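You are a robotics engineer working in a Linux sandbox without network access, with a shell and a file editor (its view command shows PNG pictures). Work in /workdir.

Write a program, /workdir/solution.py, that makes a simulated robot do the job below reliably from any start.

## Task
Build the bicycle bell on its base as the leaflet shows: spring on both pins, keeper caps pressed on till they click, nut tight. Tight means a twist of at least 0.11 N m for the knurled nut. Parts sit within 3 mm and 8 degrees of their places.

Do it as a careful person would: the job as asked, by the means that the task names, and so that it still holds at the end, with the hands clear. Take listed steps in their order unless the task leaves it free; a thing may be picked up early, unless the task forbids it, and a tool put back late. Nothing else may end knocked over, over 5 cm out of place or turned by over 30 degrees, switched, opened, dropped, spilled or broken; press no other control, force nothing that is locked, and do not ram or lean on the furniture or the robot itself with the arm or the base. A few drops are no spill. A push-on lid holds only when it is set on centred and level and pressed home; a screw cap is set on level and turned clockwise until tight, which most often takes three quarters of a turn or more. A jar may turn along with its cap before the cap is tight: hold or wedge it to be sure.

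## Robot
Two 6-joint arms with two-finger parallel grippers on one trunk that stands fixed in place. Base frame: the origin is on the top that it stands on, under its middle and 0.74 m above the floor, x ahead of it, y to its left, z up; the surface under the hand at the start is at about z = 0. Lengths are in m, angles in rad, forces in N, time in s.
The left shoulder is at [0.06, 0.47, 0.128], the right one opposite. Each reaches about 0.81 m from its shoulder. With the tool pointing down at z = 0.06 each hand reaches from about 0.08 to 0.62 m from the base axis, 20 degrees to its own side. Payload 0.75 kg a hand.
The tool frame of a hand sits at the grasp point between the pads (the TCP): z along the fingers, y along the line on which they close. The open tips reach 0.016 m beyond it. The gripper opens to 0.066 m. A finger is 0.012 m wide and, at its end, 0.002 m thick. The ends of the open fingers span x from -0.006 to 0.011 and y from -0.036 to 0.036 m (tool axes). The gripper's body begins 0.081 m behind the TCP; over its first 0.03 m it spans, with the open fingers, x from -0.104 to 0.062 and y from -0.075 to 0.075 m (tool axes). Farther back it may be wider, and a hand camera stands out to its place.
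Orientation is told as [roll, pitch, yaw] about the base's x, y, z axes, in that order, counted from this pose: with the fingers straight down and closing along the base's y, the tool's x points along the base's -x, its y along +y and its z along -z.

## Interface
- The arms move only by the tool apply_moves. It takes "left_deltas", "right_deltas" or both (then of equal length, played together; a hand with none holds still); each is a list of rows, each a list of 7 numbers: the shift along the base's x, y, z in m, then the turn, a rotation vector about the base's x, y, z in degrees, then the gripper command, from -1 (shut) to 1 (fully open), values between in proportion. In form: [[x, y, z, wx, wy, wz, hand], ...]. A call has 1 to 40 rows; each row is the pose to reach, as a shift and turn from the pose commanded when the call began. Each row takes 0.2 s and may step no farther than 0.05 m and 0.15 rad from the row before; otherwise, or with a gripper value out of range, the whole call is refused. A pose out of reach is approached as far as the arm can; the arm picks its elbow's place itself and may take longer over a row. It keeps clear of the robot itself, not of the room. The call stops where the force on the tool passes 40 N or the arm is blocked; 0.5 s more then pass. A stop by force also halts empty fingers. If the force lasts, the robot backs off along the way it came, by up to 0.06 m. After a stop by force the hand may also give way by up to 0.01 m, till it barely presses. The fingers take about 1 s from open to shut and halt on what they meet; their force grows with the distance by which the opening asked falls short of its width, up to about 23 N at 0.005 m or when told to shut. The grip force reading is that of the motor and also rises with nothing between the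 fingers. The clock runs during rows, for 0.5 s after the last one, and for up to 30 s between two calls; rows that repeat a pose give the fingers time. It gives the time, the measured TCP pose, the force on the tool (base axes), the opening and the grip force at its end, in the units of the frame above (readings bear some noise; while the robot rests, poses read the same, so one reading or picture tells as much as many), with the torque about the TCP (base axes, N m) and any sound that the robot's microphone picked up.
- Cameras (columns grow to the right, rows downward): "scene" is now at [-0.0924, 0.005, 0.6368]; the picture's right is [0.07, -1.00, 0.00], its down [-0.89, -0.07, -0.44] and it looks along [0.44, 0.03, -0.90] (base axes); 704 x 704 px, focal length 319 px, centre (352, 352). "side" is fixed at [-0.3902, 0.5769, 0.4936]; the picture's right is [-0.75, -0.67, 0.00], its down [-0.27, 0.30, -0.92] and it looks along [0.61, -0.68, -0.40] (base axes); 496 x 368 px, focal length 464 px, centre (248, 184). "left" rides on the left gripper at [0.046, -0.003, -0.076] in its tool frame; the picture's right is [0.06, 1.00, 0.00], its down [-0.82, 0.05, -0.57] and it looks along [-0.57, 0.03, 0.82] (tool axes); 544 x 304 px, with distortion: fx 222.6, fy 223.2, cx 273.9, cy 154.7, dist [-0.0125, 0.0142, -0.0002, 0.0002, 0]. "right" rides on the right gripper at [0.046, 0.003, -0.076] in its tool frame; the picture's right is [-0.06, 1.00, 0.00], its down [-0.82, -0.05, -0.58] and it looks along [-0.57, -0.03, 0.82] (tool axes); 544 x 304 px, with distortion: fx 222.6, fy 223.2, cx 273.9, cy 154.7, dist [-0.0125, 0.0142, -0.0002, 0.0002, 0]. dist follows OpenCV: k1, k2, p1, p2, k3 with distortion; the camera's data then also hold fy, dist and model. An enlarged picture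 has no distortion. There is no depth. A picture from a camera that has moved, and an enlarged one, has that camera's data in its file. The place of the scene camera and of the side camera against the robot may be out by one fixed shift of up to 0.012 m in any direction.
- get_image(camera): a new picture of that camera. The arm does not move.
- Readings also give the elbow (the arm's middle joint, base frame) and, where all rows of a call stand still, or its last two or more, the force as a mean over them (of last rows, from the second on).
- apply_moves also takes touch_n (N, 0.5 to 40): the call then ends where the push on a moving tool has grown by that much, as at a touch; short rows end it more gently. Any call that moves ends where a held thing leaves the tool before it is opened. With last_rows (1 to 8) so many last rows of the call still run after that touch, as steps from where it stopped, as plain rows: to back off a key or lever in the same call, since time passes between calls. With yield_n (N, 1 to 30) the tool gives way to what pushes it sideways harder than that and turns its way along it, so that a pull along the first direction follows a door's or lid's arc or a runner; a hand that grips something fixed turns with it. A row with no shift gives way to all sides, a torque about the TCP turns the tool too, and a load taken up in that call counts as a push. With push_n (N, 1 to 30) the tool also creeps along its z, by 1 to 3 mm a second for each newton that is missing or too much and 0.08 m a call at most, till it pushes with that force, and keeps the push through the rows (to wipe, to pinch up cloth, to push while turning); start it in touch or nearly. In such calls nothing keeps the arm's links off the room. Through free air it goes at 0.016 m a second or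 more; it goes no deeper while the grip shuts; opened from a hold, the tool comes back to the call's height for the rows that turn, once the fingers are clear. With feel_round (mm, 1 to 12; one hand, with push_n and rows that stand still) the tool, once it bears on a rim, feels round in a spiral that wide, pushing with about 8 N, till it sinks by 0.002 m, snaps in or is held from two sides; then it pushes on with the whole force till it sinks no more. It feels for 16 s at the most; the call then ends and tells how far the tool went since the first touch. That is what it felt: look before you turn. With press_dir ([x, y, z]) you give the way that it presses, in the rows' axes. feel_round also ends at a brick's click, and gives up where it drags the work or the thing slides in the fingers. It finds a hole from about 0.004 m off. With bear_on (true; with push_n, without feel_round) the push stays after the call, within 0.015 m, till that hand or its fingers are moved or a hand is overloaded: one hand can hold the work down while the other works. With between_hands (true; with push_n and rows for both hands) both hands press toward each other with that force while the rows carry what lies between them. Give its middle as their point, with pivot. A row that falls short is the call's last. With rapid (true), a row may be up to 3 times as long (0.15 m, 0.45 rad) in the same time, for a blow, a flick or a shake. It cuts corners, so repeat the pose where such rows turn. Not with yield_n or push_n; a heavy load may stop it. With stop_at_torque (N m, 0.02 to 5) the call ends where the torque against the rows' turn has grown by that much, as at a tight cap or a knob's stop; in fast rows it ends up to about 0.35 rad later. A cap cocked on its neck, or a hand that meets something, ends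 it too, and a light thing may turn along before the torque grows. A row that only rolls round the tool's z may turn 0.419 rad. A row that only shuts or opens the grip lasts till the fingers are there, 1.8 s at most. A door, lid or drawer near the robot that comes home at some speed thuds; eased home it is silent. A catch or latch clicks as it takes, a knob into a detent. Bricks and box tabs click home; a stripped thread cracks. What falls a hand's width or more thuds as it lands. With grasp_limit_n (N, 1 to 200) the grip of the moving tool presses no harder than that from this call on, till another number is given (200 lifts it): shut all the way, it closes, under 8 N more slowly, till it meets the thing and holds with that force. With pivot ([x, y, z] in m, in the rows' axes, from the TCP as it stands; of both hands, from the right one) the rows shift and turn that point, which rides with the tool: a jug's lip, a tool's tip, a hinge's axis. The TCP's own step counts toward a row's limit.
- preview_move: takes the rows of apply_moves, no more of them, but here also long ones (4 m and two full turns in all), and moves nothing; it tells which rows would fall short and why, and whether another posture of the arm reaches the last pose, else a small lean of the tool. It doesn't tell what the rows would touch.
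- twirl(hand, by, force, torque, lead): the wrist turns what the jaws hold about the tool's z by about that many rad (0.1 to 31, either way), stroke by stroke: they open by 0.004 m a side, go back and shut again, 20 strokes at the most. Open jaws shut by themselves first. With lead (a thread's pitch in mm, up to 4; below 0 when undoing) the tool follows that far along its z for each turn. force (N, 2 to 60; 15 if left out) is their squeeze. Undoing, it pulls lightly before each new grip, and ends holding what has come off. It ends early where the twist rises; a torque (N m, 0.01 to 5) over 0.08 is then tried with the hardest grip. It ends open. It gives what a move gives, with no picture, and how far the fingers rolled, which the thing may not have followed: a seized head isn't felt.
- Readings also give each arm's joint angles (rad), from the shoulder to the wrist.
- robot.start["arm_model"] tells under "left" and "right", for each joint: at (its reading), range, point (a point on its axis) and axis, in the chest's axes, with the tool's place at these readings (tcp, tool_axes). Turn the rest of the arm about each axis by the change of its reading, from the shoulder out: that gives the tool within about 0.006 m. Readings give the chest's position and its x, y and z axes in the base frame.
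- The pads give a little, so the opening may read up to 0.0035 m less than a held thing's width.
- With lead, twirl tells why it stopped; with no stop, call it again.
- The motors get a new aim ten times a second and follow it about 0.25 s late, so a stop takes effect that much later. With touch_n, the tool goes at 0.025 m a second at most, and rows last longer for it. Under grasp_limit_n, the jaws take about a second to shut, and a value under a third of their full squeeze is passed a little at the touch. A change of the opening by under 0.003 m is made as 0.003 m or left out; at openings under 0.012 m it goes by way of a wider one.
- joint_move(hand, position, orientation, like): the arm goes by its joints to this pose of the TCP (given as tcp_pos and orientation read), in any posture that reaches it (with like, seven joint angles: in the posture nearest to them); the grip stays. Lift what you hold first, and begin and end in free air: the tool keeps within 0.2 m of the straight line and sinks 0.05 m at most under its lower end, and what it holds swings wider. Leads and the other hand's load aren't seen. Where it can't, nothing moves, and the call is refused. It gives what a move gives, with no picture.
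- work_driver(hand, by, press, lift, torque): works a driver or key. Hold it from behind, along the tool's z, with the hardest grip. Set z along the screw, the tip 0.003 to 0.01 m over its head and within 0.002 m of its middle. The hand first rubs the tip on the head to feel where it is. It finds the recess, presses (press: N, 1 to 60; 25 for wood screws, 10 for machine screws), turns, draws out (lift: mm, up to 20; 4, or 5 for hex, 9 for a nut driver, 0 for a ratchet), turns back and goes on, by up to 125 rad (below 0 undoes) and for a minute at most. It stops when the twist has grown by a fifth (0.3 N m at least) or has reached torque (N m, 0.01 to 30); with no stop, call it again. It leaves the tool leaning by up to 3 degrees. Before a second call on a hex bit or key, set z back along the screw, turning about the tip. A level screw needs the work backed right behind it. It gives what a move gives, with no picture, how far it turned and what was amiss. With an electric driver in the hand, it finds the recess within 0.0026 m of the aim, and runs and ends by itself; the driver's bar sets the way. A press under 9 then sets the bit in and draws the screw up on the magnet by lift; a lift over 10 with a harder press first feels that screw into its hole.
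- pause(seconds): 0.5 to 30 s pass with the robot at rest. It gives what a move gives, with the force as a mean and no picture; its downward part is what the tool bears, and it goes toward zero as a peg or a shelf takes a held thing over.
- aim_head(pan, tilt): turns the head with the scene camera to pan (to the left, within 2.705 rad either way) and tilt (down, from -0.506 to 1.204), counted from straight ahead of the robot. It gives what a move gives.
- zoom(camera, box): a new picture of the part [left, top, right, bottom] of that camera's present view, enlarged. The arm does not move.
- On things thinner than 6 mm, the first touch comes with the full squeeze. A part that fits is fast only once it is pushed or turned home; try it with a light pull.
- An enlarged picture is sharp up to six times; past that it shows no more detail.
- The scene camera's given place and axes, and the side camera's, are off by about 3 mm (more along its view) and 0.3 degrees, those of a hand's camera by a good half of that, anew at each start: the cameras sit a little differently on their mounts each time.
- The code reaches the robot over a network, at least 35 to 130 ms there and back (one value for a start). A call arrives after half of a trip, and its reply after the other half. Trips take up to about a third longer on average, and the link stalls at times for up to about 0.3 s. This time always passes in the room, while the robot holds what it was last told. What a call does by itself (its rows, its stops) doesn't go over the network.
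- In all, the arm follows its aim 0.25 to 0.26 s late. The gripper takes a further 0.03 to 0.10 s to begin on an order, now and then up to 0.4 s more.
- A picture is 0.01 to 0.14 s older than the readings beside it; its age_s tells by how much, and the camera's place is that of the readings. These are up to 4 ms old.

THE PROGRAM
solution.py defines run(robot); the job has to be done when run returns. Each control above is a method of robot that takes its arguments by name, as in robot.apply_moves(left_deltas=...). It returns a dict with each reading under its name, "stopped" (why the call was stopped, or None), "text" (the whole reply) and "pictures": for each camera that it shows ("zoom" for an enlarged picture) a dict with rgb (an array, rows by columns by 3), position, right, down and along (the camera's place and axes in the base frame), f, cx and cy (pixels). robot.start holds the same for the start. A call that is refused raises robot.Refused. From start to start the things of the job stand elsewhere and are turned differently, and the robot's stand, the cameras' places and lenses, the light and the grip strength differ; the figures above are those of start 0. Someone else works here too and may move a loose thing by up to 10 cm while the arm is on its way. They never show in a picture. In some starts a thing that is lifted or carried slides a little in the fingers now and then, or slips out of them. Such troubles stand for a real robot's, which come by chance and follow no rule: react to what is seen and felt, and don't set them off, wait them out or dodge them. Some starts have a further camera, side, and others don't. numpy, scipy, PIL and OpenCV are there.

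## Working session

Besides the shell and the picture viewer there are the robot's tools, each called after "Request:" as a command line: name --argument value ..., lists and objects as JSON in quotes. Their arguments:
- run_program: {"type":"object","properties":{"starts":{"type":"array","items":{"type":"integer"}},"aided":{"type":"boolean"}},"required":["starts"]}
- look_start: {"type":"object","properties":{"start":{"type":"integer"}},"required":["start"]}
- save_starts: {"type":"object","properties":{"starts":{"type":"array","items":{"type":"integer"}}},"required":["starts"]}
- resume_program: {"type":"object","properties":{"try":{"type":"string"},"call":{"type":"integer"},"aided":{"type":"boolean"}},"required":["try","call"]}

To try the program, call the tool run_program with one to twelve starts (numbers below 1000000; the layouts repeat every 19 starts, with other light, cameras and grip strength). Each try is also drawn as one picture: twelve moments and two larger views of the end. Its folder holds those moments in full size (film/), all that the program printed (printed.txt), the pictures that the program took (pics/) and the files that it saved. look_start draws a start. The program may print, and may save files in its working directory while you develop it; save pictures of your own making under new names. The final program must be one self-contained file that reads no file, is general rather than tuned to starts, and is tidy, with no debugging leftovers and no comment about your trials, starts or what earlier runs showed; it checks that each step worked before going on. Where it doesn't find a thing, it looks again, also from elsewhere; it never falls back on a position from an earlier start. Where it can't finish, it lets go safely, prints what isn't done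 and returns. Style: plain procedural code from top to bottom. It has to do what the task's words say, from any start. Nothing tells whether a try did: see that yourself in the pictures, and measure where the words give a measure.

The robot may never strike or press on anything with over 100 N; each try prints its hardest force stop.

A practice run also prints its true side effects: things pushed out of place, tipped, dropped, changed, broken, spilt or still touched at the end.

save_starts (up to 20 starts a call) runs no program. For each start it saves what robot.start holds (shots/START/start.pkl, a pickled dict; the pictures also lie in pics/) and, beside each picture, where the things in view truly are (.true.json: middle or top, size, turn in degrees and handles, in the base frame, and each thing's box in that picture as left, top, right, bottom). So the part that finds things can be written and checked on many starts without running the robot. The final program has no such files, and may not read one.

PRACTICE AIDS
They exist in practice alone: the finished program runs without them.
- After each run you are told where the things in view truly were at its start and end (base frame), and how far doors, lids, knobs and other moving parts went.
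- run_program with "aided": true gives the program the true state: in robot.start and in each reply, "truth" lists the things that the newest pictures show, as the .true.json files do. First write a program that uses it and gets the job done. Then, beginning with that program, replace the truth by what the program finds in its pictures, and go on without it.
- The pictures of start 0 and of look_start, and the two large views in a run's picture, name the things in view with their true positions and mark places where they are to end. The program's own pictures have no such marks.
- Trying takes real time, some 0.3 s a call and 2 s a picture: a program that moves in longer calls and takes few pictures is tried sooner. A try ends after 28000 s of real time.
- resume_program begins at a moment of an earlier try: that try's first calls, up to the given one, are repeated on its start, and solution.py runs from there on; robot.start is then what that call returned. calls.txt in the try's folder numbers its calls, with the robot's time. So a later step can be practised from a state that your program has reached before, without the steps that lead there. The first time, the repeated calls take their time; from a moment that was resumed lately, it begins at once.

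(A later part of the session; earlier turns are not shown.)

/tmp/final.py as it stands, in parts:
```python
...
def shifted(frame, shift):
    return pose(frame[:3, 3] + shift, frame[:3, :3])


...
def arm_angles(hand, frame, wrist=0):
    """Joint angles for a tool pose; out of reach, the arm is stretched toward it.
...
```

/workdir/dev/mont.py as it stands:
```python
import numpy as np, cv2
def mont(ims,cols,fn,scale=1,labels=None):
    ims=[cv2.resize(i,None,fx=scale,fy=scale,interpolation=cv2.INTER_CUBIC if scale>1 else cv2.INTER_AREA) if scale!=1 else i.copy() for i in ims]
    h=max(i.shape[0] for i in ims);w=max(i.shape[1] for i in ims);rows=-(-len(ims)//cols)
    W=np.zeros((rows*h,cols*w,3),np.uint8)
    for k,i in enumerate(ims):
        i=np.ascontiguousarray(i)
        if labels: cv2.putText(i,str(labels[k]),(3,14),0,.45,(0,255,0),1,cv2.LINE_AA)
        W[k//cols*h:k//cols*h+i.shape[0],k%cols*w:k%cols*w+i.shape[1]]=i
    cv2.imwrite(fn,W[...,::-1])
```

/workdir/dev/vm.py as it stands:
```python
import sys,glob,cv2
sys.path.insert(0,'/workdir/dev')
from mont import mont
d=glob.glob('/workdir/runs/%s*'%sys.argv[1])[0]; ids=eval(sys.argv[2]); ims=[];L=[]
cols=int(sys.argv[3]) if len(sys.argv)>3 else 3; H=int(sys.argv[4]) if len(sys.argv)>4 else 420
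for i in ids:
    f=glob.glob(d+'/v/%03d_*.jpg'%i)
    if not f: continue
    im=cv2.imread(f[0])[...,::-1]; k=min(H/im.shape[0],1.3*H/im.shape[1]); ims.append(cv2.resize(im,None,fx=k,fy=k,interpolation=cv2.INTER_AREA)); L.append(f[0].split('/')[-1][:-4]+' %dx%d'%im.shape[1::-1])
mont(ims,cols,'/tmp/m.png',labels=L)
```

Request:
run_program --starts '[9,12,3,2,10,13,14,8]' --aided true

```text
start 9: the program ran to its end; ended at 2297 s after 1821 calls; force stops 0; side effects: none; picture: runs/031_start9/film.png
truly, at the start (base frame, m): thumb lever middle [0.264, 0.142, 0.032], turned -120.0 degrees; return spring middle [0.221, 0.054, 0.025], turned -120.0 degrees; step gear middle [0.192, 0.192, 0.027], turned -120.0 degrees; bell rotor middle [0.327, 0.068, 0.008], turned 86.0 degrees; striker ring middle [0.276, -0.223, 0.025], turned -84.0 degrees; striker ring middle [0.281, -0.278, 0.025], turned -84.0 degrees; bell dome middle [0.413, -0.062, 0.018], turned 169.0 degrees; keeper cap middle [0.286, -0.327, 0.024], turned -84.0 degrees; keeper cap middle [0.291, -0.372, 0.024], turned -84.0 degrees; knurled nut middle [0.174, -0.291, 0.007], turned -175.0 degrees; dome board middle [0.338, -0.287, 0.013], turned -84.0 degrees; gear board middle [0.208, 0.12, 0.016], turned -120.0 degrees; leaflet middle [0.603, -0.092, 0.133], turned -96.0 degrees
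truly, at the end (base frame, m): thumb lever middle [0.26, -0.031, 0.087], turned -82.0 degrees; return spring middle [0.252, -0.062, 0.081], turned 83.0 degrees; step gear middle [0.29, -0.06, 0.082], turned 49.0 degrees; bell rotor middle [0.27, -0.06, 0.091], turned -89.0 degrees; striker ring middle [0.269, -0.039, 0.093], turned -68.0 degrees; striker ring middle [0.27, -0.08, 0.093], turned -69.0 degrees; bell dome middle [0.27, -0.06, 0.106], turned 60.0 degrees; keeper cap middle [0.27, -0.039, 0.1], turned -43.0 degrees; keeper cap middle [0.271, -0.081, 0.1], turned -42.0 degrees; knurled nut middle [0.27, -0.06, 0.13], turned -159.0 degrees; dome board middle [0.338, -0.287, 0.013], turned -84.0 degrees; gear board middle [0.212, 0.119, 0.016], turned -120.0 degrees
Trouble with the gear: it has left the fingers
Trouble with the gear: what was taken for it is something else
Trouble with the gear: it was not at its place
Trouble with the gear: it has left the fingers
Trouble with the gear: it has left the fingers
Trouble with the gear: it has left the fingers
Trouble with the rotor: it was not at its place
Trouble with the rotor: what was taken for it is something else
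Trouble with the rotor: what was taken for it is something else
Trouble with the rotor: it was not at its place
The bell is built.
time 2023

start 12: the program ran to its end; ended at 2200 s after 1388 calls; force stops 5, the hardest at 54 N; side effects: none; picture: runs/031_start12/film.png
truly, at the start (base frame, m): thumb lever middle [0.359, 0.171, 0.032], turned -129.0 degrees; return spring middle [0.303, 0.091, 0.025], turned -129.0 degrees; step gear middle [0.295, 0.233, 0.027], turned -129.0 degrees; bell rotor middle [0.213, -0.084, 0.013], turned -10.0 degrees; striker ring middle [0.15, -0.198, 0.025], turned -98.0 degrees; striker ring middle [0.142, -0.253, 0.025], turned -98.0 degrees; bell dome middle [0.296, -0.203, 0.027], turned -61.0 degrees; keeper cap middle [0.135, -0.302, 0.024], turned -98.0 degrees; keeper cap middle [0.129, -0.347, 0.024], turned -98.0 degrees; knurled nut middle [0.057, -0.221, 0.008], turned 39.0 degrees; gear board middle [0.3, 0.158, 0.016], turned -129.0 degrees; dome board middle [0.195, -0.275, 0.013], turned -98.0 degrees; leaflet middle [0.62, -0.027, 0.133], turned -93.0 degrees
truly, at the end (base frame, m): thumb lever middle [0.261, 0.02, 0.087], turned -88.0 degrees; return spring middle [0.251, -0.01, 0.081], turned -94.0 degrees; step gear middle [0.29, -0.01, 0.082], turned 99.0 degrees; bell rotor middle [0.27, -0.011, 0.091], turned 94.0 degrees; striker ring middle [0.269, 0.01, 0.093], turned -22.0 degrees; striker ring middle [0.271, -0.031, 0.093], turned -66.0 degrees; bell dome middle [0.296, -0.202, 0.027], turned -61.0 degrees; keeper cap middle [0.269, 0.01, 0.1], turned -131.0 degrees; keeper cap middle [0.129, -0.346, 0.024], turned -98.0 degrees; knurled nut middle [0.057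, -0.221, 0.008], turned 39.0 degrees; dome board middle [0.195, -0.275, 0.013], turned -98.0 degrees; gear board middle [0.3, 0.159, 0.016], turned -129.0 degrees
Trouble with the first ring: stopped in row 24 (right hand): the held thing left the tool; the commanded pose is now the measured one
Trouble with the second cap: it has left the fingers
Trouble with the second cap: what was taken for it is something else
Trouble with the second cap: what was taken for it is something else
Trouble with the second cap: what was taken for it is something else
Trouble with the second cap: what was taken for it is something else
Trouble with the second cap: it has left the fingers
Trouble with the second cap: what was taken for it is something else
Trouble with the second cap: stopped in row 2 (right hand): the force on the tool passed its limit at 45 N (the readings are from after the stop); the commanded pose is now the measured one
Trouble with the second cap: stopped in row 2 (right hand): the force on the tool passed its limit at 44 N (the readings are from after the stop); the commanded pose is now the measured one
Trouble with the second cap: stopped in row 2 (right hand): the force on the tool passed its limit at 44 N (the readings are from after the stop); the commanded pose is now the measured one
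Trouble with the second cap: stopped in row 2 (right hand): the force on the tool passed its limit at 54 N (the readings are from after the stop); the commanded pose is now the measured one
Trouble with the second cap: stopped in row 2 (right hand): the force on the tool passed its limit at 48 N (the readings are from after the stop); the commanded pose is now the measured one
Trouble with the second cap: the fingers did not get down to it
Trouble with the second cap: the fingers did not get down to it
Not done: second cap, dome, nut
time 1809

start 3: the program ran to its end; ended at 1196 s after 1083 calls; force stops 0; side effects: none; picture: runs/031_start3/film.png
truly, at the start (base frame, m): thumb lever middle [0.198, 0.261, 0.032], turned -63.0 degrees; return spring middle [0.249, 0.177, 0.025], turned -63.0 degrees; step gear middle [0.117, 0.227, 0.027], turned -63.0 degrees; bell rotor middle [0.311, -0.015, 0.013], turned 2.0 degrees; striker ring middle [0.137, -0.156, 0.025], turned -94.0 degrees; striker ring middle [0.133, -0.211, 0.025], turned -94.0 degrees; bell dome middle [0.301, -0.341, 0.025], turned -130.0 degrees; keeper cap middle [0.129, -0.26, 0.024], turned -94.0 degrees; keeper cap middle [0.126, -0.305, 0.024], turned -94.0 degrees; knurled nut middle [0.073, -0.033, 0.007], turned 12.0 degrees; dome board middle [0.187, -0.23, 0.013], turned -94.0 degrees; leaflet middle [0.494, 0.0, 0.133], turned -78.0 degrees; stock pack middle [0.572, -0.52, 0.03], turned -98.0 degrees
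truly, at the end (base frame, m): thumb lever middle [0.161, 0.071, 0.087], turned -92.0 degrees; step gear middle [0.19, 0.04, 0.082], turned -115.0 degrees; bell rotor middle [0.17, 0.04, 0.091], turned -91.0 degrees; striker ring middle [0.17, 0.062, 0.093], turned 119.0 degrees; striker ring middle [0.169, 0.02, 0.093], turned -44.0 degrees; bell dome middle [0.17, 0.04, 0.106], turned -176.0 degrees; keeper cap middle [0.17, 0.061, 0.1], turned 143.0 degrees; keeper cap middle [0.169, 0.019, 0.1], turned -89.0 degrees; knurled nut middle [0.17, 0.04, 0.13], turned -72.0 degrees; dome board middle [0.187, -0.23, 0.013], turned -94.0 degrees; gear board middle [0.186, 0.2, 0.016], turned -63.0 degrees; stock pack middle [0.572, -0.52, 0.03], turned -98.0 degrees
The bell is built.
time 1209

start 2: the program ran to its end; ended at 1187 s after 1167 calls; force stops 0; side effects: none; picture: runs/031_start2/film.png
truly, at the start (base frame, m): thumb lever middle [0.385, 0.35, 0.032], turned -116.0 degrees; return spring middle [0.348, 0.259, 0.025], turned -116.0 degrees; step gear middle [0.309, 0.395, 0.027], turned -116.0 degrees; bell rotor middle [0.313, 0.199, 0.014], turned -132.0 degrees; striker ring middle [0.292, -0.083, 0.025], turned -89.0 degrees; striker ring middle [0.293, -0.138, 0.025], turned -89.0 degrees; bell dome middle [0.332, -0.322, 0.018], turned 95.0 degrees; keeper cap middle [0.294, -0.188, 0.024], turned -89.0 degrees; keeper cap middle [0.295, -0.233, 0.024], turned -89.0 degrees; knurled nut middle [0.236, -0.016, 0.007], turned -32.0 degrees; dome board middle [0.349, -0.153, 0.013], turned -89.0 degrees; gear board middle [0.33, 0.324, 0.016], turned -116.0 degrees; leaflet middle [0.592, 0.075, 0.133], turned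 -89.0 degrees
truly, at the end (base frame, m): thumb lever middle [0.312, 0.121, 0.087], turned -93.0 degrees; step gear middle [0.341, 0.09, 0.082], turned -130.0 degrees; bell rotor middle [0.32, 0.09, 0.091], turned -89.0 degrees; striker ring middle [0.32, 0.069, 0.093], turned -158.0 degrees; striker ring middle [0.32, 0.111, 0.093], turned 111.0 degrees; bell dome middle [0.32, 0.09, 0.106], turned -22.0 degrees; keeper cap middle [0.32, 0.069, 0.1], turned 118.0 degrees; keeper cap middle [0.319, 0.111, 0.1], turned 140.0 degrees; knurled nut middle [0.32, 0.09, 0.13], turned 16.0 degrees; gear board middle [0.33, 0.323, 0.016], turned -116.0 degrees; dome board middle [0.349, -0.153, 0.013], turned -89.0 degrees
Trouble with the second ring: it does not sit at its place
The bell is built.
time 1180

start 10: the program ran to its end; ended at 1191 s after 1055 calls; force stops 0; side effects: none; picture: runs/031_start10/film.png
truly, at the start (base frame, m): thumb lever middle [0.206, 0.221, 0.032], turned -91.0 degrees; return spring middle [0.21, 0.124, 0.025], turned -91.0 degrees; step gear middle [0.118, 0.231, 0.027], turned -91.0 degrees; bell rotor middle [0.143, -0.084, 0.013], turned -92.0 degrees; striker ring middle [0.223, -0.127, 0.025], turned -74.0 degrees; striker ring middle [0.238, -0.18, 0.025], turned -74.0 degrees; bell dome middle [0.188, -0.311, 0.018], turned -26.0 degrees; keeper cap middle [0.252, -0.228, 0.024], turned -74.0 degrees; keeper cap middle [0.264, -0.271, 0.024], turned -74.0 degrees; knurled nut middle [0.305, -0.258, 0.021], turned 52.0 degrees; dome board middle [0.295, -0.179, 0.013], turned -74.0 degrees; gear board middle [0.166, 0.175, 0.016], turned -91.0 degrees; leaflet middle [0.615, 0.006, 0.133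], turned -104.0 degrees
truly, at the end (base frame, m): thumb lever middle [0.261, 0.07, 0.087], turned -90.0 degrees; step gear middle [0.291, 0.04, 0.082], turned -32.0 degrees; bell rotor middle [0.27, 0.04, 0.091], turned -89.0 degrees; striker ring middle [0.27, 0.018, 0.093], turned 166.0 degrees; striker ring middle [0.27, 0.06, 0.093], turned 160.0 degrees; bell dome middle [0.27, 0.04, 0.106], turned -169.0 degrees; knurled nut middle [0.27, 0.04, 0.13], turned -27.0 degrees; dome board middle [0.296, -0.178, 0.013], turned -74.0 degrees; gear board middle [0.167, 0.175, 0.016], turned -92.0 degrees
The bell is built.
time 1138

start 13: the program ran to its end; ended at 1105 s after 1035 calls; force stops 0; side effects: none; picture: runs/031_start13/film.png
truly, at the start (base frame, m): thumb lever middle [0.291, 0.326, 0.032], turned -73.0 degrees; return spring middle [0.326, 0.235, 0.025], turned -73.0 degrees; step gear middle [0.204, 0.307, 0.027], turned -73.0 degrees; bell rotor middle [0.312, 0.038, 0.013], turned 13.0 degrees; striker ring middle [0.172, -0.151, 0.025], turned -106.0 degrees; striker ring middle [0.157, -0.204, 0.025], turned -106.0 degrees; bell dome middle [0.085, -0.141, 0.018], turned -3.0 degrees; keeper cap middle [0.143, -0.252, 0.024], turned -106.0 degrees; keeper cap middle [0.131, -0.295, 0.024], turned -106.0 degrees; knurled nut middle [0.348, -0.022, 0.007], turned 128.0 degrees; dome board middle [0.206, -0.233, 0.013], turned -106.0 degrees; gear board middle [0.268, 0.269, 0.016], turned -73.0 degrees; leaflet middle [0.558, 0.01, 0.133], turned -105.0 degrees
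truly, at the end (base frame, m): thumb lever middle [0.211, 0.071, 0.087], turned -92.0 degrees; step gear middle [0.241, 0.04, 0.082], turned -65.0 degrees; bell rotor middle [0.22, 0.04, 0.091], turned 90.0 degrees; striker ring middle [0.22, 0.018, 0.093], turned -90.0 degrees; striker ring middle [0.22, 0.06, 0.093], turned 107.0 degrees; bell dome middle [0.22, 0.039, 0.106], turned 137.0 degrees; keeper cap middle [0.22, 0.019, 0.1], turned -95.0 degrees; keeper cap middle [0.22, 0.061, 0.1], turned 87.0 degrees; knurled nut middle [0.22, 0.04, 0.13], turned 24.0 degrees; gear board middle [0.268, 0.269, 0.016], turned -73.0 degrees; dome board middle [0.206, -0.233, 0.013], turned -106.0 degrees; stock pack middle [0.622, -0.52, 0.03], turned -98.0 degrees
The bell is built.
time 1065

start 14: the program ran to its end; ended at 1685 s after 1382 calls; force stops 0; side effects: none; picture: runs/031_start14/film.png
truly, at the start (base frame, m): thumb lever middle [0.242, 0.199, 0.032], turned -54.0 degrees; return spring middle [0.304, 0.124, 0.025], turned -54.0 degrees; step gear middle [0.166, 0.154, 0.027], turned -54.0 degrees; bell rotor middle [0.204, -0.074, 0.013], turned 73.0 degrees; striker ring middle [0.206, -0.219, 0.025], turned -72.0 degrees; striker ring middle [0.223, -0.271, 0.025], turned -72.0 degrees; bell dome middle [0.378, -0.109, 0.021], turned -115.0 degrees; keeper cap middle [0.239, -0.319, 0.024], turned -72.0 degrees; keeper cap middle [0.253, -0.362, 0.024], turned -72.0 degrees; knurled nut middle [0.242, -0.427, 0.007], turned 101.0 degrees; dome board middle [0.28, -0.268, 0.013], turned -72.0 degrees; gear board middle [0.238, 0.139, 0.016], turned -54.0 degrees; leaflet middle [0.575, -0.08, 0.133], turned -97.0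 degrees
truly, at the end (base frame, m): thumb lever middle [0.311, 0.02, 0.087], turned -91.0 degrees; return spring middle [0.301, -0.01, 0.081], turned 85.0 degrees; step gear middle [0.34, -0.01, 0.082], turned -179.0 degrees; bell rotor middle [0.32, -0.01, 0.091], turned 88.0 degrees; striker ring middle [0.319, -0.031, 0.093], turned -33.0 degrees; striker ring middle [0.321, 0.01, 0.093], turned 131.0 degrees; bell dome middle [0.319, -0.01, 0.106], turned 112.0 degrees; keeper cap middle [0.319, -0.031, 0.1], turned -1.0 degrees; keeper cap middle [0.321, 0.01, 0.1], turned 157.0 degrees; knurled nut middle [0.22, 0.015, 0.021], turned -30.0 degrees; dome board middle [0.28, -0.268, 0.013], turned -72.0 degrees; gear board middle [0.238, 0.138, 0.016], turned -54.0 degrees
Trouble with the nut: the fingers did not get behind it
Trouble with the nut: what was taken for it is something else
Trouble with the nut: stopped in row 1 (right hand): the held thing left the tool; the commanded pose is now the measured one
Trouble with the nut: it was not at its place
Trouble with the nut: it was not at its place
Trouble with the nut: it was not at its place
Trouble with the nut: it was not at its place
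Trouble with the nut: it was not at its place
Trouble with the nut: it was not at its place
Not done: nut
time 1602

start 8: the program ran to its end; ended at 1785 s after 1518 calls; force stops 0; side effects: none; picture: runs/031_start8/film.png
truly, at the start (base frame, m): thumb lever middle [0.206, -0.214, 0.032], turned 86.0 degrees; return spring middle [0.205, -0.117, 0.025], turned 86.0 degrees; step gear middle [0.293, -0.227, 0.027], turned 86.0 degrees; bell rotor middle [0.312, -0.09, 0.027], turned 136.0 degrees; striker ring middle [0.239, 0.114, 0.025], turned 75.0 degrees; striker ring middle [0.253, 0.167, 0.025], turned 75.0 degrees; bell dome middle [0.343, 0.182, 0.018], turned -159.0 degrees; keeper cap middle [0.266, 0.215, 0.024], turned 75.0 degrees; keeper cap middle [0.278, 0.259, 0.024], turned 75.0 degrees; knurled nut middle [0.066, -0.037, 0.007], turned -174.0 degrees; gear board middle [0.247, -0.169, 0.016], turned 86.0 degrees; dome board middle [0.204, 0.196, 0.013], turned 75.0 degrees
truly, at the end (base frame, m): thumb lever middle [0.139, -0.071, 0.087], turned 87.0 degrees; return spring middle [0.149, -0.04, 0.081], turned -93.0 degrees; step gear middle [0.109, -0.04, 0.082], turned 66.0 degrees; bell rotor middle [0.13, -0.04, 0.091], turned -90.0 degrees; striker ring middle [0.129, -0.018, 0.093], turned 73.0 degrees; striker ring middle [0.13, -0.06, 0.093], turned -161.0 degrees; bell dome middle [0.131, -0.04, 0.106], turned -68.0 degrees; keeper cap middle [0.13, -0.019, 0.1], turned 50.0 degrees; keeper cap middle [0.13, -0.061, 0.1], turned -174.0 degrees; knurled nut middle [0.066, -0.037, 0.007], turned -174.0 degrees; dome board middle [0.205, 0.195, 0.013], turned 75.0 degrees; gear board middle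 [0.247, -0.169, 0.016], turned 87.0 degrees
Trouble with the nut: the fingers did not get down to it
Trouble with the nut: the fingers did not get down to it
Trouble with the nut: the fingers did not get down to it
Trouble with the nut: the fingers did not get down to it
Trouble with the lever: it was not at its place
Trouble with the first ring: it does not sit at its place
Trouble with the first ring: it does not sit at its place
Trouble with the dome: stopped in row 2 (left hand): the held thing left the tool; the commanded pose is now the measured one
Trouble with the nut: no hand can take it
Trouble with the nut: the fingers did not get down to it
Trouble with the nut: the fingers did not get down to it
Trouble with the nut: the fingers did not get down to it
Trouble with the nut: the fingers did not get down to it
Trouble with the nut: no hand can take it
Trouble with the nut: the fingers did not get down to it
Trouble with the nut: the fingers did not get down to it
Trouble with the nut: the fingers did not get down to it
Trouble with the nut: the fingers did not get down to it
Trouble with the nut: no hand can take it
Trouble with the nut: the fingers did not get down to it
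Trouble with the nut: the fingers did not get down to it
Trouble with the nut: the fingers did not get down to it
Not done: nut
time 1806
```

```bash
cd /workdir; cat dev/lg.sh; grep -n "MISHAP\|== \|identify\|####" runs/031_start12/dbg.txt | cut -c1-200 | tail -90
```

```text
#!/bin/bash
# lg.sh RUN FROMPATTERN [TOPATTERN] : compact log
awk -v a="$2" -v b="${3:-ZZZZ}" '$0~a{f=1} f&&$0~b&&!($0~a){exit} f' /workdir/runs/$1/dbg.txt | grep -v "${4:-   sink\|   rise}" | tr -s ' ' | sed 's/\[ /[/g; s/ \]/]/g' | paste -sd' ' | sed 's/####/\n####/g; s/ part / /g; s/  */ /g; s/\[v\([0-9]*\) [a-z]*\]/v\1/g'
1010:  identify second cap right [ 144. -301.   20.] 90 0.36 | true [ 129. -347.   24.] 0
1011:  [v202 identify]
1012:  identify second cap right [ 176. -428.    6.] 86 0.14 | true [ 129. -347.   24.] 0
1016:  [v204 identify]
1017:  identify second cap right [ 144. -296.   20.] 97 0.02 | true [ 129. -347.   24.] 0
1021:  [v206 identify]
1022:  identify second cap right [ 145. -301.   18.] 0 0.02 | true [ 129. -347.   24.] 0
1023:MISHAP second cap what was taken for it is something else
1024:#### checkpoint 839 second cap t=975
1075:  [v219 identify]
1076:  identify second cap right [ 176. -432.    6.] 86 0.21 | true [ 129. -347.   24.] 0
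1080:  [v221 identify]
1081:  identify second cap right [231. -90.  12.] 81 0.04 | true [269.  10. 100.] 0
1082:  [v222 identify]
1083:  identify second cap right [ 225. -101.    4.] 0 0.02 | true [269.  10. 100.] 0
1087:  [v224 identify]
1088:  identify second cap right [ 161. -423.    5.] 173 0.05 | true [ 129. -347.   24.] 0
1092:  [v226 identify]
1093:  identify second cap right [ 176. -434.    6.] 86 0.01 | true [ 129. -347.   24.] 0
1094:MISHAP second cap what was taken for it is something else
1095:#### checkpoint 914 second cap t=1142
1146:  [v239 identify]
1147:  identify second cap right [ 137. -346.   18.] 0 0.76 | true [ 129. -347.   24.] 0
1148:  [v240 identify]
1149:  identify second cap right [ 143. -303.   20.] 80 0.14 | true [ 129. -347.   24.] 0
1150:  [v241 identify]
1151:  identify second cap right [  67. -222.    4.] 0 0.17 | true [ 129. -347.   24.] 0
1152:  [v242 identify]
1153:  identify second cap right [  66. -222.    7.] 78 0.22 | true [ 129. -347.   24.] 0
1157:  [v244 identify]
1158:  identify second cap right [ 138. -349.   20.] 88 0.04 | true [ 129. -347.   24.] 0
1162:  [v246 identify]
1163:  identify second cap right [ 122. -369.    6.] 101 0.05 | true [ 129. -347.   24.] 0
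1164:MISHAP second cap what was taken for it is something else
1165:#### checkpoint 987 second cap t=1278
1216:  [v259 identify]
1217:  identify second cap right [ 143. -303.   20.] 81 0.17 | true [ 129. -347.   24.] 0
1218:  [v260 identify]
1219:  identify second cap right [  60. -216.    6.] 86 0.31 | true [ 129. -347.   24.] 0
1223:  [v262 identify]
1224:  identify second cap right [  65. -214.    4.] 0 0.23 | true [ 129. -347.   24.] 0
1228:  [v264 identify]
1229:  identify second cap right [  56. -212.    6.] 92 0.32 | true [ 129. -347.   24.] 0
1230:== relay second cap right -54.0
1253:MISHAP second cap it has left the fingers
1260:#### checkpoint 1087 second cap t=1428
1284:  [v273 identify]
1285:  identify second cap right [166. 523.   6.] 90 0.13 | true [269.  10. 100.] 0
1286:  [v274 identify]
1287:  identify second cap right [175. 520.   4.] 0 0.11 | true [269.  10. 100.] 0
1316:  [v283 identify]
1317:  identify second cap right [ 137. -346.   18.] 0 0.73 | true [ 129. -347.   24.] 0
1318:  [v284 identify]
1319:  identify second cap right [ 144. -301.   20.] 90 0.31 | true [ 129. -347.   24.] 0
1320:  [v285 identify]
1321:  identify second cap right [ 171. -431.    6.] 85 0.25 | true [ 129. -347.   24.] 0
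1325:  [v287 identify]
1326:  identify second cap right [ 136. -348.   18.] 175 0.03 | true [ 129. -347.   24.] 0
1330:  [v289 identify]
1331:  identify second cap right [ 139. -342.   18.] 0 0.05 | true [ 129. -347.   24.] 0
1332:MISHAP second cap what was taken for it is something else
1333:#### checkpoint 1164 second cap t=1558
1384:  [v302 identify]
1385:  identify second cap right [ 144. -301.   20.] 90 0.31 | true [ 129. -347.   24.] 0
1386:  [v303 identify]
1387:  identify second cap right [ 171. -432.    6.] 86 0.28 | true [ 129. -347.   24.] 0
1391:  [v305 identify]
1392:  identify second cap right [ 144. -295.   20.] 100 0.02 | true [ 129. -347.   24.] 0
1396:  [v307 identify]
1397:  identify second cap right [ 144. -299.   18.] 0 0.43 | true [ 129. -347.   24.] 0
1398:== plan second cap right 0.0
1421:MISHAP second cap stopped in row 2 (right hand): the force on the tool passed its limit at 45 N (the readings are from after the stop); the commanded pose is now the measured one
1427:#### checkpoint 1261 second cap t=1692
1428:== plan second cap right 0.0
1446:MISHAP second cap stopped in row 2 (right hand): the force on the tool passed its limit at 44 N (the readings are from after the stop); the commanded pose is now the measured one
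1452:#### checkpoint 1282 second cap t=1711
1453:== plan second cap right 0.0
1469:MISHAP second cap stopped in row 2 (right hand): the force on the tool passed its limit at 44 N (the readings are from after the stop); the commanded pose is now the measured one
1475:#### checkpoint 1300 second cap t=1724
1476:== plan second cap right 0.0
1494:MISHAP second cap stopped in row 2 (right hand): the force on the tool passed its limit at 54 N (the readings are from after the stop); the commanded pose is now the measured one
1500:#### checkpoint 1321 second cap t=1745
1501:== plan second cap right -12.0
1521:MISHAP second cap stopped in row 2 (right hand): the force on the tool passed its limit at 48 N (the readings are from after the stop); the commanded pose is now the measured one
1527:#### checkpoint 1343 second cap t=1763
1528:== plan second cap right 12.0
1543:MISHAP second cap the fingers did not get down to it
1551:#### checkpoint 1364 second cap t=1784
1552:== plan second cap right -12.0
1571:MISHAP second cap the fingers did not get down to it
```

```bash
cd /workdir; awk '/#### checkpoint .* second cap/{c++} c>=1' runs/031_start12/dbg.txt | head -130 | cut -c1-190
```

```text
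#### checkpoint 656 second cap t=674
== plan second cap right 12.0
  travel left 4 [ 13.  54. 121.] [ 13. 121.]
  travel right 4 [128.  32.  32.] [128.  33.]
  [v165 cap]
  part second cap 0.85 [ 4.94 -9.43  1.52  0.27  0.56  0.01]
   sink 8.3 [  0.27  -0.63 -15.4 ] [-0.12  0.24 -0.18] F5
   sink 5.4 [ -0.13  -0.5  -10.  ] [-0.12  0.24 -0.18] F4
   sink 5.0 [ 0.29  0.02 -5.21] [-0.09  0.15 -0.19] F5
   sink 5.2 [-0.6   0.38 -0.19] [-0.19  0.24 -0.17] F6
  [v166 cap]
  part second cap 0.87 [-1.95 -1.45  0.96  0.2   0.36 -0.  ]
   sink 4.3 [-0.06 -0.26 -8.01] [ 0.11  0.06 -0.36] F3
   sink 3.0 [-1.17  0.27 -6.01] [ 0.01  0.02 -0.17] F5
   sink 3.0 [ 0.35  0.51 -2.69] [-0.04  0.13 -0.04] F4
   sink 2.7 [0.12 0.5  0.21] [-0.03  0.12  0.07] F4
  [v167 cap]
  part second cap 0.81 [-0.12 -0.05  0.03  0.18  0.24 -0.01]
   sink 4.1 [-0.62 -0.09 -7.71] [ 0.18 -0.   -0.17] F4
   sink 2.7 [-1.09 -0.07 -4.7 ] [ 0.14  0.1  -0.16] F5
   sink 2.0 [-0.38  0.29 -3.89] [ 0.12  0.12 -0.16] F5
   sink 2.0 [-0.22  0.22 -3.81] [ 0.17  0.01 -0.17] F4
   sink 2.0 [ 0.05  0.13 -3.61] [ 0.17  0.01 -0.17] F4
   sink 2.0 [ 0.21  0.12 -3.51] [ 0.27  0.05 -0.2 ] F4
   sink 2.0 [ 0.56 -0.17 -3.31] [ 0.28  0.03 -0.08] F4
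   sink 2.0 [ 0.66 -0.13 -3.22] [ 0.3  -0.02 -0.09] F3
   sink 2.0 [ 0.79 -0.18 -3.12] [ 0.3  -0.02 -0.09] F3
   sink 2.0 [ 0.93 -0.22 -3.02] [ 0.3  -0.02 -0.09] F3
   sink 2.0 [ 1.06 -0.27 -2.92] [ 0.3  -0.02 -0.09] F3
   sink 2.0 [ 1.15 -0.22 -2.82] [ 0.3  -0.02 -0.09] F2
   sink 2.0 [ 0.93 -0.45 -2.82] [ 0.31 -0.03 -0.09] F2
   sink 2.0 [ 1.04 -0.42 -2.84] [ 0.35 -0.13 -0.1 ] F3
   sink 2.0 [ 1.13 -0.38 -2.74] [ 0.35 -0.13 -0.1 ] F3
  shut 0.0 2.74 [-2.71 -3.91 16.51]
MISHAP second cap it has left the fingers
   rise [4.46 6.23 8.05] [ 1.73 -1.24 -0.14] [0.6, 0.3, -5.4]
   rise [ 1.25  6.57 16.36] [ 1.56 -1.2  -0.11] [1.4, -0.4, -5.8]
   rise [ 0.31 13.44 28.68] [ 1.45 -1.08 -0.11] [1.5, -0.1, -6.3]
   rise [-1.1  14.23 31.59] [ 1.41 -1.04 -0.1 ] [2.8, 0.6, -6.0]
#### checkpoint 693 second cap t=697
  travel right 4 [ 32.  32. 131.] [ 32. 131.]
board 3.56 0.45
board 2.61 0.05
board 2.57 0.06
board 3.95 0.53
board 3.48 0.1
board 2.91 0.06
board 2.85 0.05
  travel right 4 [129.  85.  66.] [129.  66.]
  [v168 around]
  around 0.6 992 [ 0.6  -0.55 -1.76 -0.1   0.64  0.06]
  travel right 4 [95. 48. 41.] [95. 41.]
  [v169 around]
  around 0.51 1598 [-0.22  0.37  1.08 -0.47 -0.08  0.25]
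  travel right 4 [ 47.  51. 127.] [ 47. 127.]
  travel left 4 [119.  35.  30.] [119.  30.]
  [v170 around]
  around 0.59 1239 [-1.43  0.24  0.92  0.52  0.12  0.4 ]
  travel left 4 [ 37.  50. 118.] [ 37. 118.]
  travel right 4 [127.  67.  52.] [127.  52.]
  [v171 around]
  around 0.57 1547 [ 0.16 -4.16 -1.82 -0.18  0.55  1.23]
  [v172 identify]
  identify second cap right [170. 531.   5.] 160 0.17 | true [269.  10. 100.] 0
  travel right 4 [73. 55. 45.] [73. 45.]
  [v173 around]
  around 0.54 1372 [ 0.18  1.12  4.04  0.46 -0.19  0.51]
  travel right 4 [56. 52. 51.] [56. 51.]
  [v174 around]
  around 0.52 1169 [ 0.82 -2.58 -3.26  0.09  0.41  0.32]
  travel right 4 [ 67.  72. 128.] [ 67. 128.]
  travel left 4 [118.  63.  56.] [118.  56.]
  [v175 around]
  around 0.63 334 [-0.91  0.39 -1.98 -0.15 -0.23  0.53]
  travel left 4 [64. 39. 64.] [64. 64.]
  [v176 around]
  around 0.53 954 [ 3.42  0.16 -2.13 -0.51  1.46  0.21]
  [v177 identify]
  identify second cap left [228. -73.  10.] 0 0.04 | true [269.  10. 100.] 0
  [v178 identify]
  identify second cap left [228. -94.  10.] 0 0.05 | true [269.  10. 100.] 0
  travel left 4 [ 66.  66. 122.] [ 66. 122.]
  travel right 4 [127.  63.  50.] [127.  50.]
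  [v179 around]
  around 0.57 927 [ 1.43 -4.38  2.39  0.27  0.22  0.87]
  travel right 4 [ 69.  86. 127.] [ 69. 127.]
  travel left 4 [122.  46.  45.] [122.  45.]
  [v180 around]
  around 0.0 0 [0. 0. 0. 0. 0. 0.]
  travel left 4 [ 41.  46. 115.] [ 41. 115.]
  [v181 around]
  around 0.51 336 [ 3.11  0.17 -3.64 -0.44  0.59  0.25]
  travel left 4 [124. 122. 122.] [124. 122.]
  travel right 4 [126.  43.  48.] [126.  48.]
  [v182 around]
  around 0.83 97 [ 2.84  0.39 -0.29 -1.48 -1.72  1.22]
  [v183 identify]
  identify second cap right [ 137. -347.   18.] 0 0.74 | true [ 129. -347.   24.] 0
  [v184 identify]
  identify second cap right [ 144. -301.   20.] 89 0.33 | true [ 129. -347.   24.] 0
  travel right 5 [50. 44. 46. 49.] [50. 49.]
  [v185 around]
  around 0.6 340 [  5.89 -12.45   0.89   0.96   0.11   2.42]
  [v186 identify]
  identify second cap right [ 138. -346.   20.] 89 0.03 | true [ 129. -347.   24.] 0
  travel right 4 [48. 48. 49.] [48. 49.]
  [v187 around]
  around 0.6 341 [  5.55 -12.31   0.41   0.95  -0.01   2.39]
  [v188 identify]
  identify second cap right [ 122. -369.    6.] 102 0.03 | true [ 129. -347.   24.] 0
MISHAP second cap what was taken for it is something else
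#### checkpoint 767 second cap t=821
  travel right 4 [ 48.  48. 131.] [ 48. 131.]
board 3.52 0.45
board 2.61 0.05
board 2.58 0.06
board 3.95 0.53
board 3.48 0.1
board 2.91 0.05
board 2.85 0.05
  travel right 4 [130.  85.  66.] [130.  66.]
  [v189 around]
  around 0.59 984 [ 0.49 -0.55 -1.56 -0.14  0.63  0.04]
  travel right 4 [96. 48. 41.] [96. 41.]
  [v190 around]
  around 0.51 1595 [ 0.11 -0.02  1.13 -0.41  0.01  0.19]
  travel right 4 [ 48.  50. 127.] [ 48. 127.]
  travel left 4 [120.  35.  30.] [120.  30.]
  [v191 around]
  around 0.59 1256 [-1.6   0.41  1.19  0.48  0.1   0.38]
```

```bash
cd /workdir; sed -n 680,693p runs/031_start12/calls.txt | cut -c1-260; python dev/vm.py 031_start12 "[167,183,186,307]" 2 500
```

```text
680 733.1 s apply_moves
681 733.9 s apply_moves
682 734.8 s apply_moves
683 735.6 s apply_moves
684 736.4 s apply_moves
685 737.2 s apply_moves
686 738.0 s apply_moves
687 739.0 s apply_moves
688 740.2 s apply_moves
689 741.2 s apply_moves
690 742.2 s apply_moves
691 743.2 s apply_moves
692 744.2 s apply_moves
693 745.2 s apply_moves
```

View /tmp/m.png

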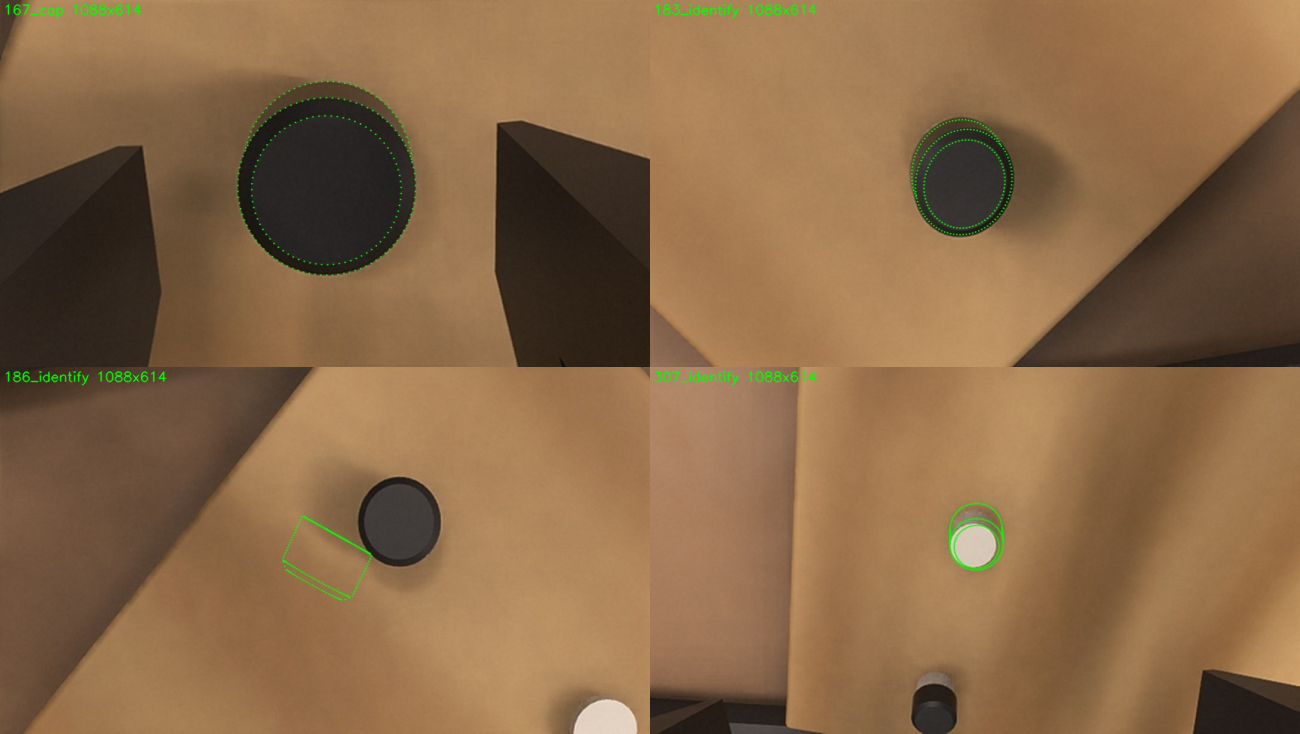

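```bash
cd /workdir; cat > /tmp/t.py <<'E'
exec(open('/workdir/dev/base.py').read())
w,_=pickle.load(open('runs/031_start12/ck_693.pkl','rb'))
h=w['hands']['right']; print(h['limits']); print(h['reply']['right_joint angles'], h['read'][:3,3], h['command'][:3,3], h['lead'])
print(h['reply']['text'])
f=shifted(h['read'],np.array([0,-.014,-.045])); print(arm_angles(h,f), f[:3,3], f[:3,:3])
print(h['shoulder'])
E
python /tmp/t.py; grep -c "" runs/031_start12/printed.txt; grep -n "REPLY" runs/031_start12/dbg.txt | cut -c1-250 | head -20
```

```text
[[-3.054  3.054]
 [-1.815  1.222]
 [ 0.035  3.107]
 [-3.054  3.054]
 [-1.833  2.199]
 [-3.054  3.054]]
[0.949, -0.445, 0.0, 2.513, 0.049, 1.267, 0.548] [ 0.14  -0.343  0.085] [ 0.142 -0.339  0.056] [ 0.002  0.004 -0.029  0.034  0.006 -0.005]
clock: 745.2
left_tcp_pos: [0.263, 0.4644, 0.2413]
left_orientation: [-0.023, -0.003, 0.068]
left_ft_force: [0.1, -0.6, 1.3]
left_ft_torque: [0.0, 0.05, 0.02]
left_gripper_width: 0.04
left_gripper_force: 0.1
left_joint angles: [0.005, -0.518, 0.0, 2.012, 0.023, 1.644, 0.075]
left_elbow: [-0.037, 0.4711, 0.4181]
right_tcp_pos: [0.1396, -0.3427, 0.0854]
right_orientation: [-0.065, 0.187, 0.377]
right_ft_force: [2.8, 0.6, -6.0]
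right_ft_torque: [0.16, -0.19, 0.07]
right_gripper_width: 0.012
right_gripper_force: 0.1
right_joint angles: [0.949, -0.445, 0.0, 2.513, 0.049, 1.267, 0.548]
right_elbow: [0.016, -0.532, 0.4241]
right joints allow a turn about the tool's z of: [2.443, -3.491]
chest position: [0.0, 0.0, 0.1281]
chest axes: [[1.0, 0.0, 0.0], [0.0, 1.0, 0.0], [0.0, 0.0, 1.0]]
head pan, tilt: [0.0, 1.15]
[ 0.905 -0.369  2.639  0.043  1.066  0.497] [ 0.14  -0.357  0.04 ] [[-0.914 -0.379 -0.149]
 [-0.362  0.923 -0.129]
 [ 0.186 -0.064 -0.98 ]]
[ 0.06  -0.47   0.128]
17
483:  REPLY stopped in row 24 (right hand): the held thing left the tool; the commanded pose is now the measured one heard: thud | stopped in row 24 (right hand): the held thing left the tool; the commanded pose is now the measured one
828:  REPLY None heard: snap
1420:  REPLY stopped in row 2 (right hand): the force on the tool passed its limit at 45 N (the readings are from after the stop); the commanded pose is now the measured one stopped in row 2 (right hand): the force on the tool passed its limit at 45 
1445:  REPLY stopped in row 2 (right hand): the force on the tool passed its limit at 44 N (the readings are from after the stop); the commanded pose is now the measured one stopped in row 2 (right hand): the force on the tool passed its limit at 44 
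1468:  REPLY stopped in row 2 (right hand): the force on the tool passed its limit at 44 N (the readings are from after the stop); the commanded pose is now the measured one stopped in row 2 (right hand): the force on the tool passed its limit at 44 
1493:  REPLY stopped in row 2 (right hand): the force on the tool passed its limit at 54 N (the readings are from after the stop); the commanded pose is now the measured one stopped in row 2 (right hand): the force on the tool passed its limit at 54 
1520:  REPLY stopped in row 2 (right hand): the force on the tool passed its limit at 48 N (the readings are from after the stop); the commanded pose is now the measured one stopped in row 2 (right hand): the force on the tool passed its limit at 48 
```

```bash
cd /workdir; grep -n "MISHAP\|== \|identify \|####\|put down\|REPLY" runs/031_start14/dbg.txt | cut -c1-200 | awk '/dome/{f=1} f' | tail -70; grep -n "identify nut\|way" runs/031_start14/dbg.txt | head
```

```text
796:== plan first cap right 0.0
910:#### checkpoint 694 press t=647
923:  REPLY None heard: snap
940:#### checkpoint 718 second cap t=674
941:== plan second cap right 12.0
1047:#### checkpoint 794 press t=753
1064:  REPLY None heard: snap
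1082:#### checkpoint 822 dome t=783
1088:  identify dome right [ 377. -110.   21.] 5 0.6 | true [ 378. -109.   21.] 5
1089:== plan dome right 0.0
1207:#### checkpoint 930 nut t=914
1213:  identify nut left [179. 487.   7.] 0 0.04 | true [ 242. -427.    7.] 0
1218:  identify nut left [167. 483.  23.] 75 0.44 | true [ 242. -427.    7.] 0
1219:== shove nut left [0.01 0.03 0.  ]
1231:  REPLY None left hand out of reach, approached as far as the arm can: row 1 (row 1: the arm would meet the robot's body; short by 0.004 m and 0.0 rad)
1232:MISHAP nut the fingers did not get behind it
1240:#### checkpoint 959 nut t=956
1245:  identify nut left [175. 488.   8.] 93 0.31 | true [ 242. -427.    7.] 0
1250:  identify nut left [175. 486.   8.] 93 0.3 | true [ 242. -427.    7.] 0
1251:MISHAP nut what was taken for it is something else
1252:#### checkpoint 967 nut t=968
1262:  identify nut scene [ 241. -427.    7.] 0 0.61 | true [ 242. -427.    7.] 0
1267:  identify nut right [ 238. -424.    7.] 0 0.59 | true [ 242. -427.    7.] 0
1268:== plan nut right 0.0
1344:  REPLY stopped in row 1 (right hand): the held thing left the tool; the commanded pose is now the measured one heard: thud | stopped in row 1 (right hand): the held thing left the tool; the comm
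1345:MISHAP nut stopped in row 1 (right hand): the held thing left the tool; the commanded pose is now the measured one
1354:#### checkpoint 1055 nut t=1066
1371:  identify nut right [371. -21.   8.] 85 0.49 | true [371. -25.   8.] 90
1376:  identify nut right [370. -26.   8.] 89 0.66 | true [371. -25.   8.] 90
1377:== shove nut left [ 0.03 -0.02  0.  ]
1412:#### checkpoint 1116 nut t=1185
1418:  identify nut right [392. -40.   8.] 90 0.39 | true [393. -40.   8.] 90
1424:  identify nut left [391. -40.   8.] 91 0.38 | true [393. -40.   8.] 90
1425:== shove nut left [-0.   -0.04  0.  ]
1464:#### checkpoint 1162 nut t=1268
1470:  identify nut right [401. -64.   8.] 90 0.5 | true [403. -63.   8.] 90
1471:== shove nut right [ 0.01 -0.03  0.  ]
1501:#### checkpoint 1194 nut t=1313
1506:  identify nut right [411. -95.   8.] 87 0.53 | true [410. -90.   8.] 90
1507:== relay nut right 54.0
1545:  put down [218.87  40.41  15.37] 10.0
1571:#### checkpoint 1253 nut t=1380
1576:  identify nut right [219.  46.  21.] 179 0.74 | true [220.  47.  21.] 180
1577:== relay nut left 128.0
1584:MISHAP nut it was not at its place
1585:#### checkpoint 1262 nut t=1404
1590:  identify nut left [220.  44.  21.] 167 0.85 | true [220.  47.  21.] 180
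1591:== relay nut left 128.0
1597:MISHAP nut it was not at its place
1598:#### checkpoint 1270 nut t=1429
1608:  identify nut scene [219.  46.  21.] 179 0.93 | true [220.  47.  21.] 180
1613:  identify nut left [219.  46.  21.] 179 0.65 | true [220.  47.  21.] 180
1614:== relay nut left 128.0
1620:MISHAP nut it was not at its place
1621:#### checkpoint 1293 nut t=1468
1626:  identify nut left [220.  45.  21.] 167 0.65 | true [220.  47.  21.] 180
1627:== relay nut left -128.0
1641:MISHAP nut it was not at its place
1650:#### checkpoint 1316 nut t=1498
1660:  identify nut scene [219.  46.  21.] 179 0.92 | true [220.  47.  21.] 180
1665:  identify nut left [219.  46.  21.] 179 0.66 | true [220.  47.  21.] 180
1666:== shove nut left [ 0.01 -0.03  0.  ]
1698:#### checkpoint 1364 nut t=1555
1703:  identify nut left [219.  14.  21.] 179 0.74 | true [220.  15.  21.] 180
1704:== relay nut left 128.0
1710:MISHAP nut it was not at its place
1711:#### checkpoint 1372 nut t=1574
1716:  identify nut left [219.  13.  21.] 169 0.86 | true [220.  15.  21.] 180
1717:== relay nut right 128.0
1724:MISHAP nut it was not at its place
44:  identify nut right [ -47. -237.   10.] 26 0.18 | true [ 242. -427.    7.] 0
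46:  identify nut right [ -85. -234.    7.] 158 0.25 | true [ 242. -427.    7.] 0
48:  identify nut right [ -73. -194.    8.] 97 0.18 | true [ 242. -427.    7.] 0
50:  identify nut right [ -85. -118.    7.] 160 0.17 | true [ 242. -427.    7.] 0
52:  identify nut right [-56. 108.   7.] 0 0.18 | true [ 242. -427.    7.] 0
57:  identify nut right [177. 486.   7.] 163 0.42 | true [ 242. -427.    7.] 0
58:#### checkpoint 56 way t=84
1213:  identify nut left [179. 487.   7.] 0 0.04 | true [ 242. -427.    7.] 0
1218:  identify nut left [167. 483.  23.] 75 0.44 | true [ 242. -427.    7.] 0
1245:  identify nut left [175. 488.   8.] 93 0.31 | true [ 242. -427.    7.] 0
```

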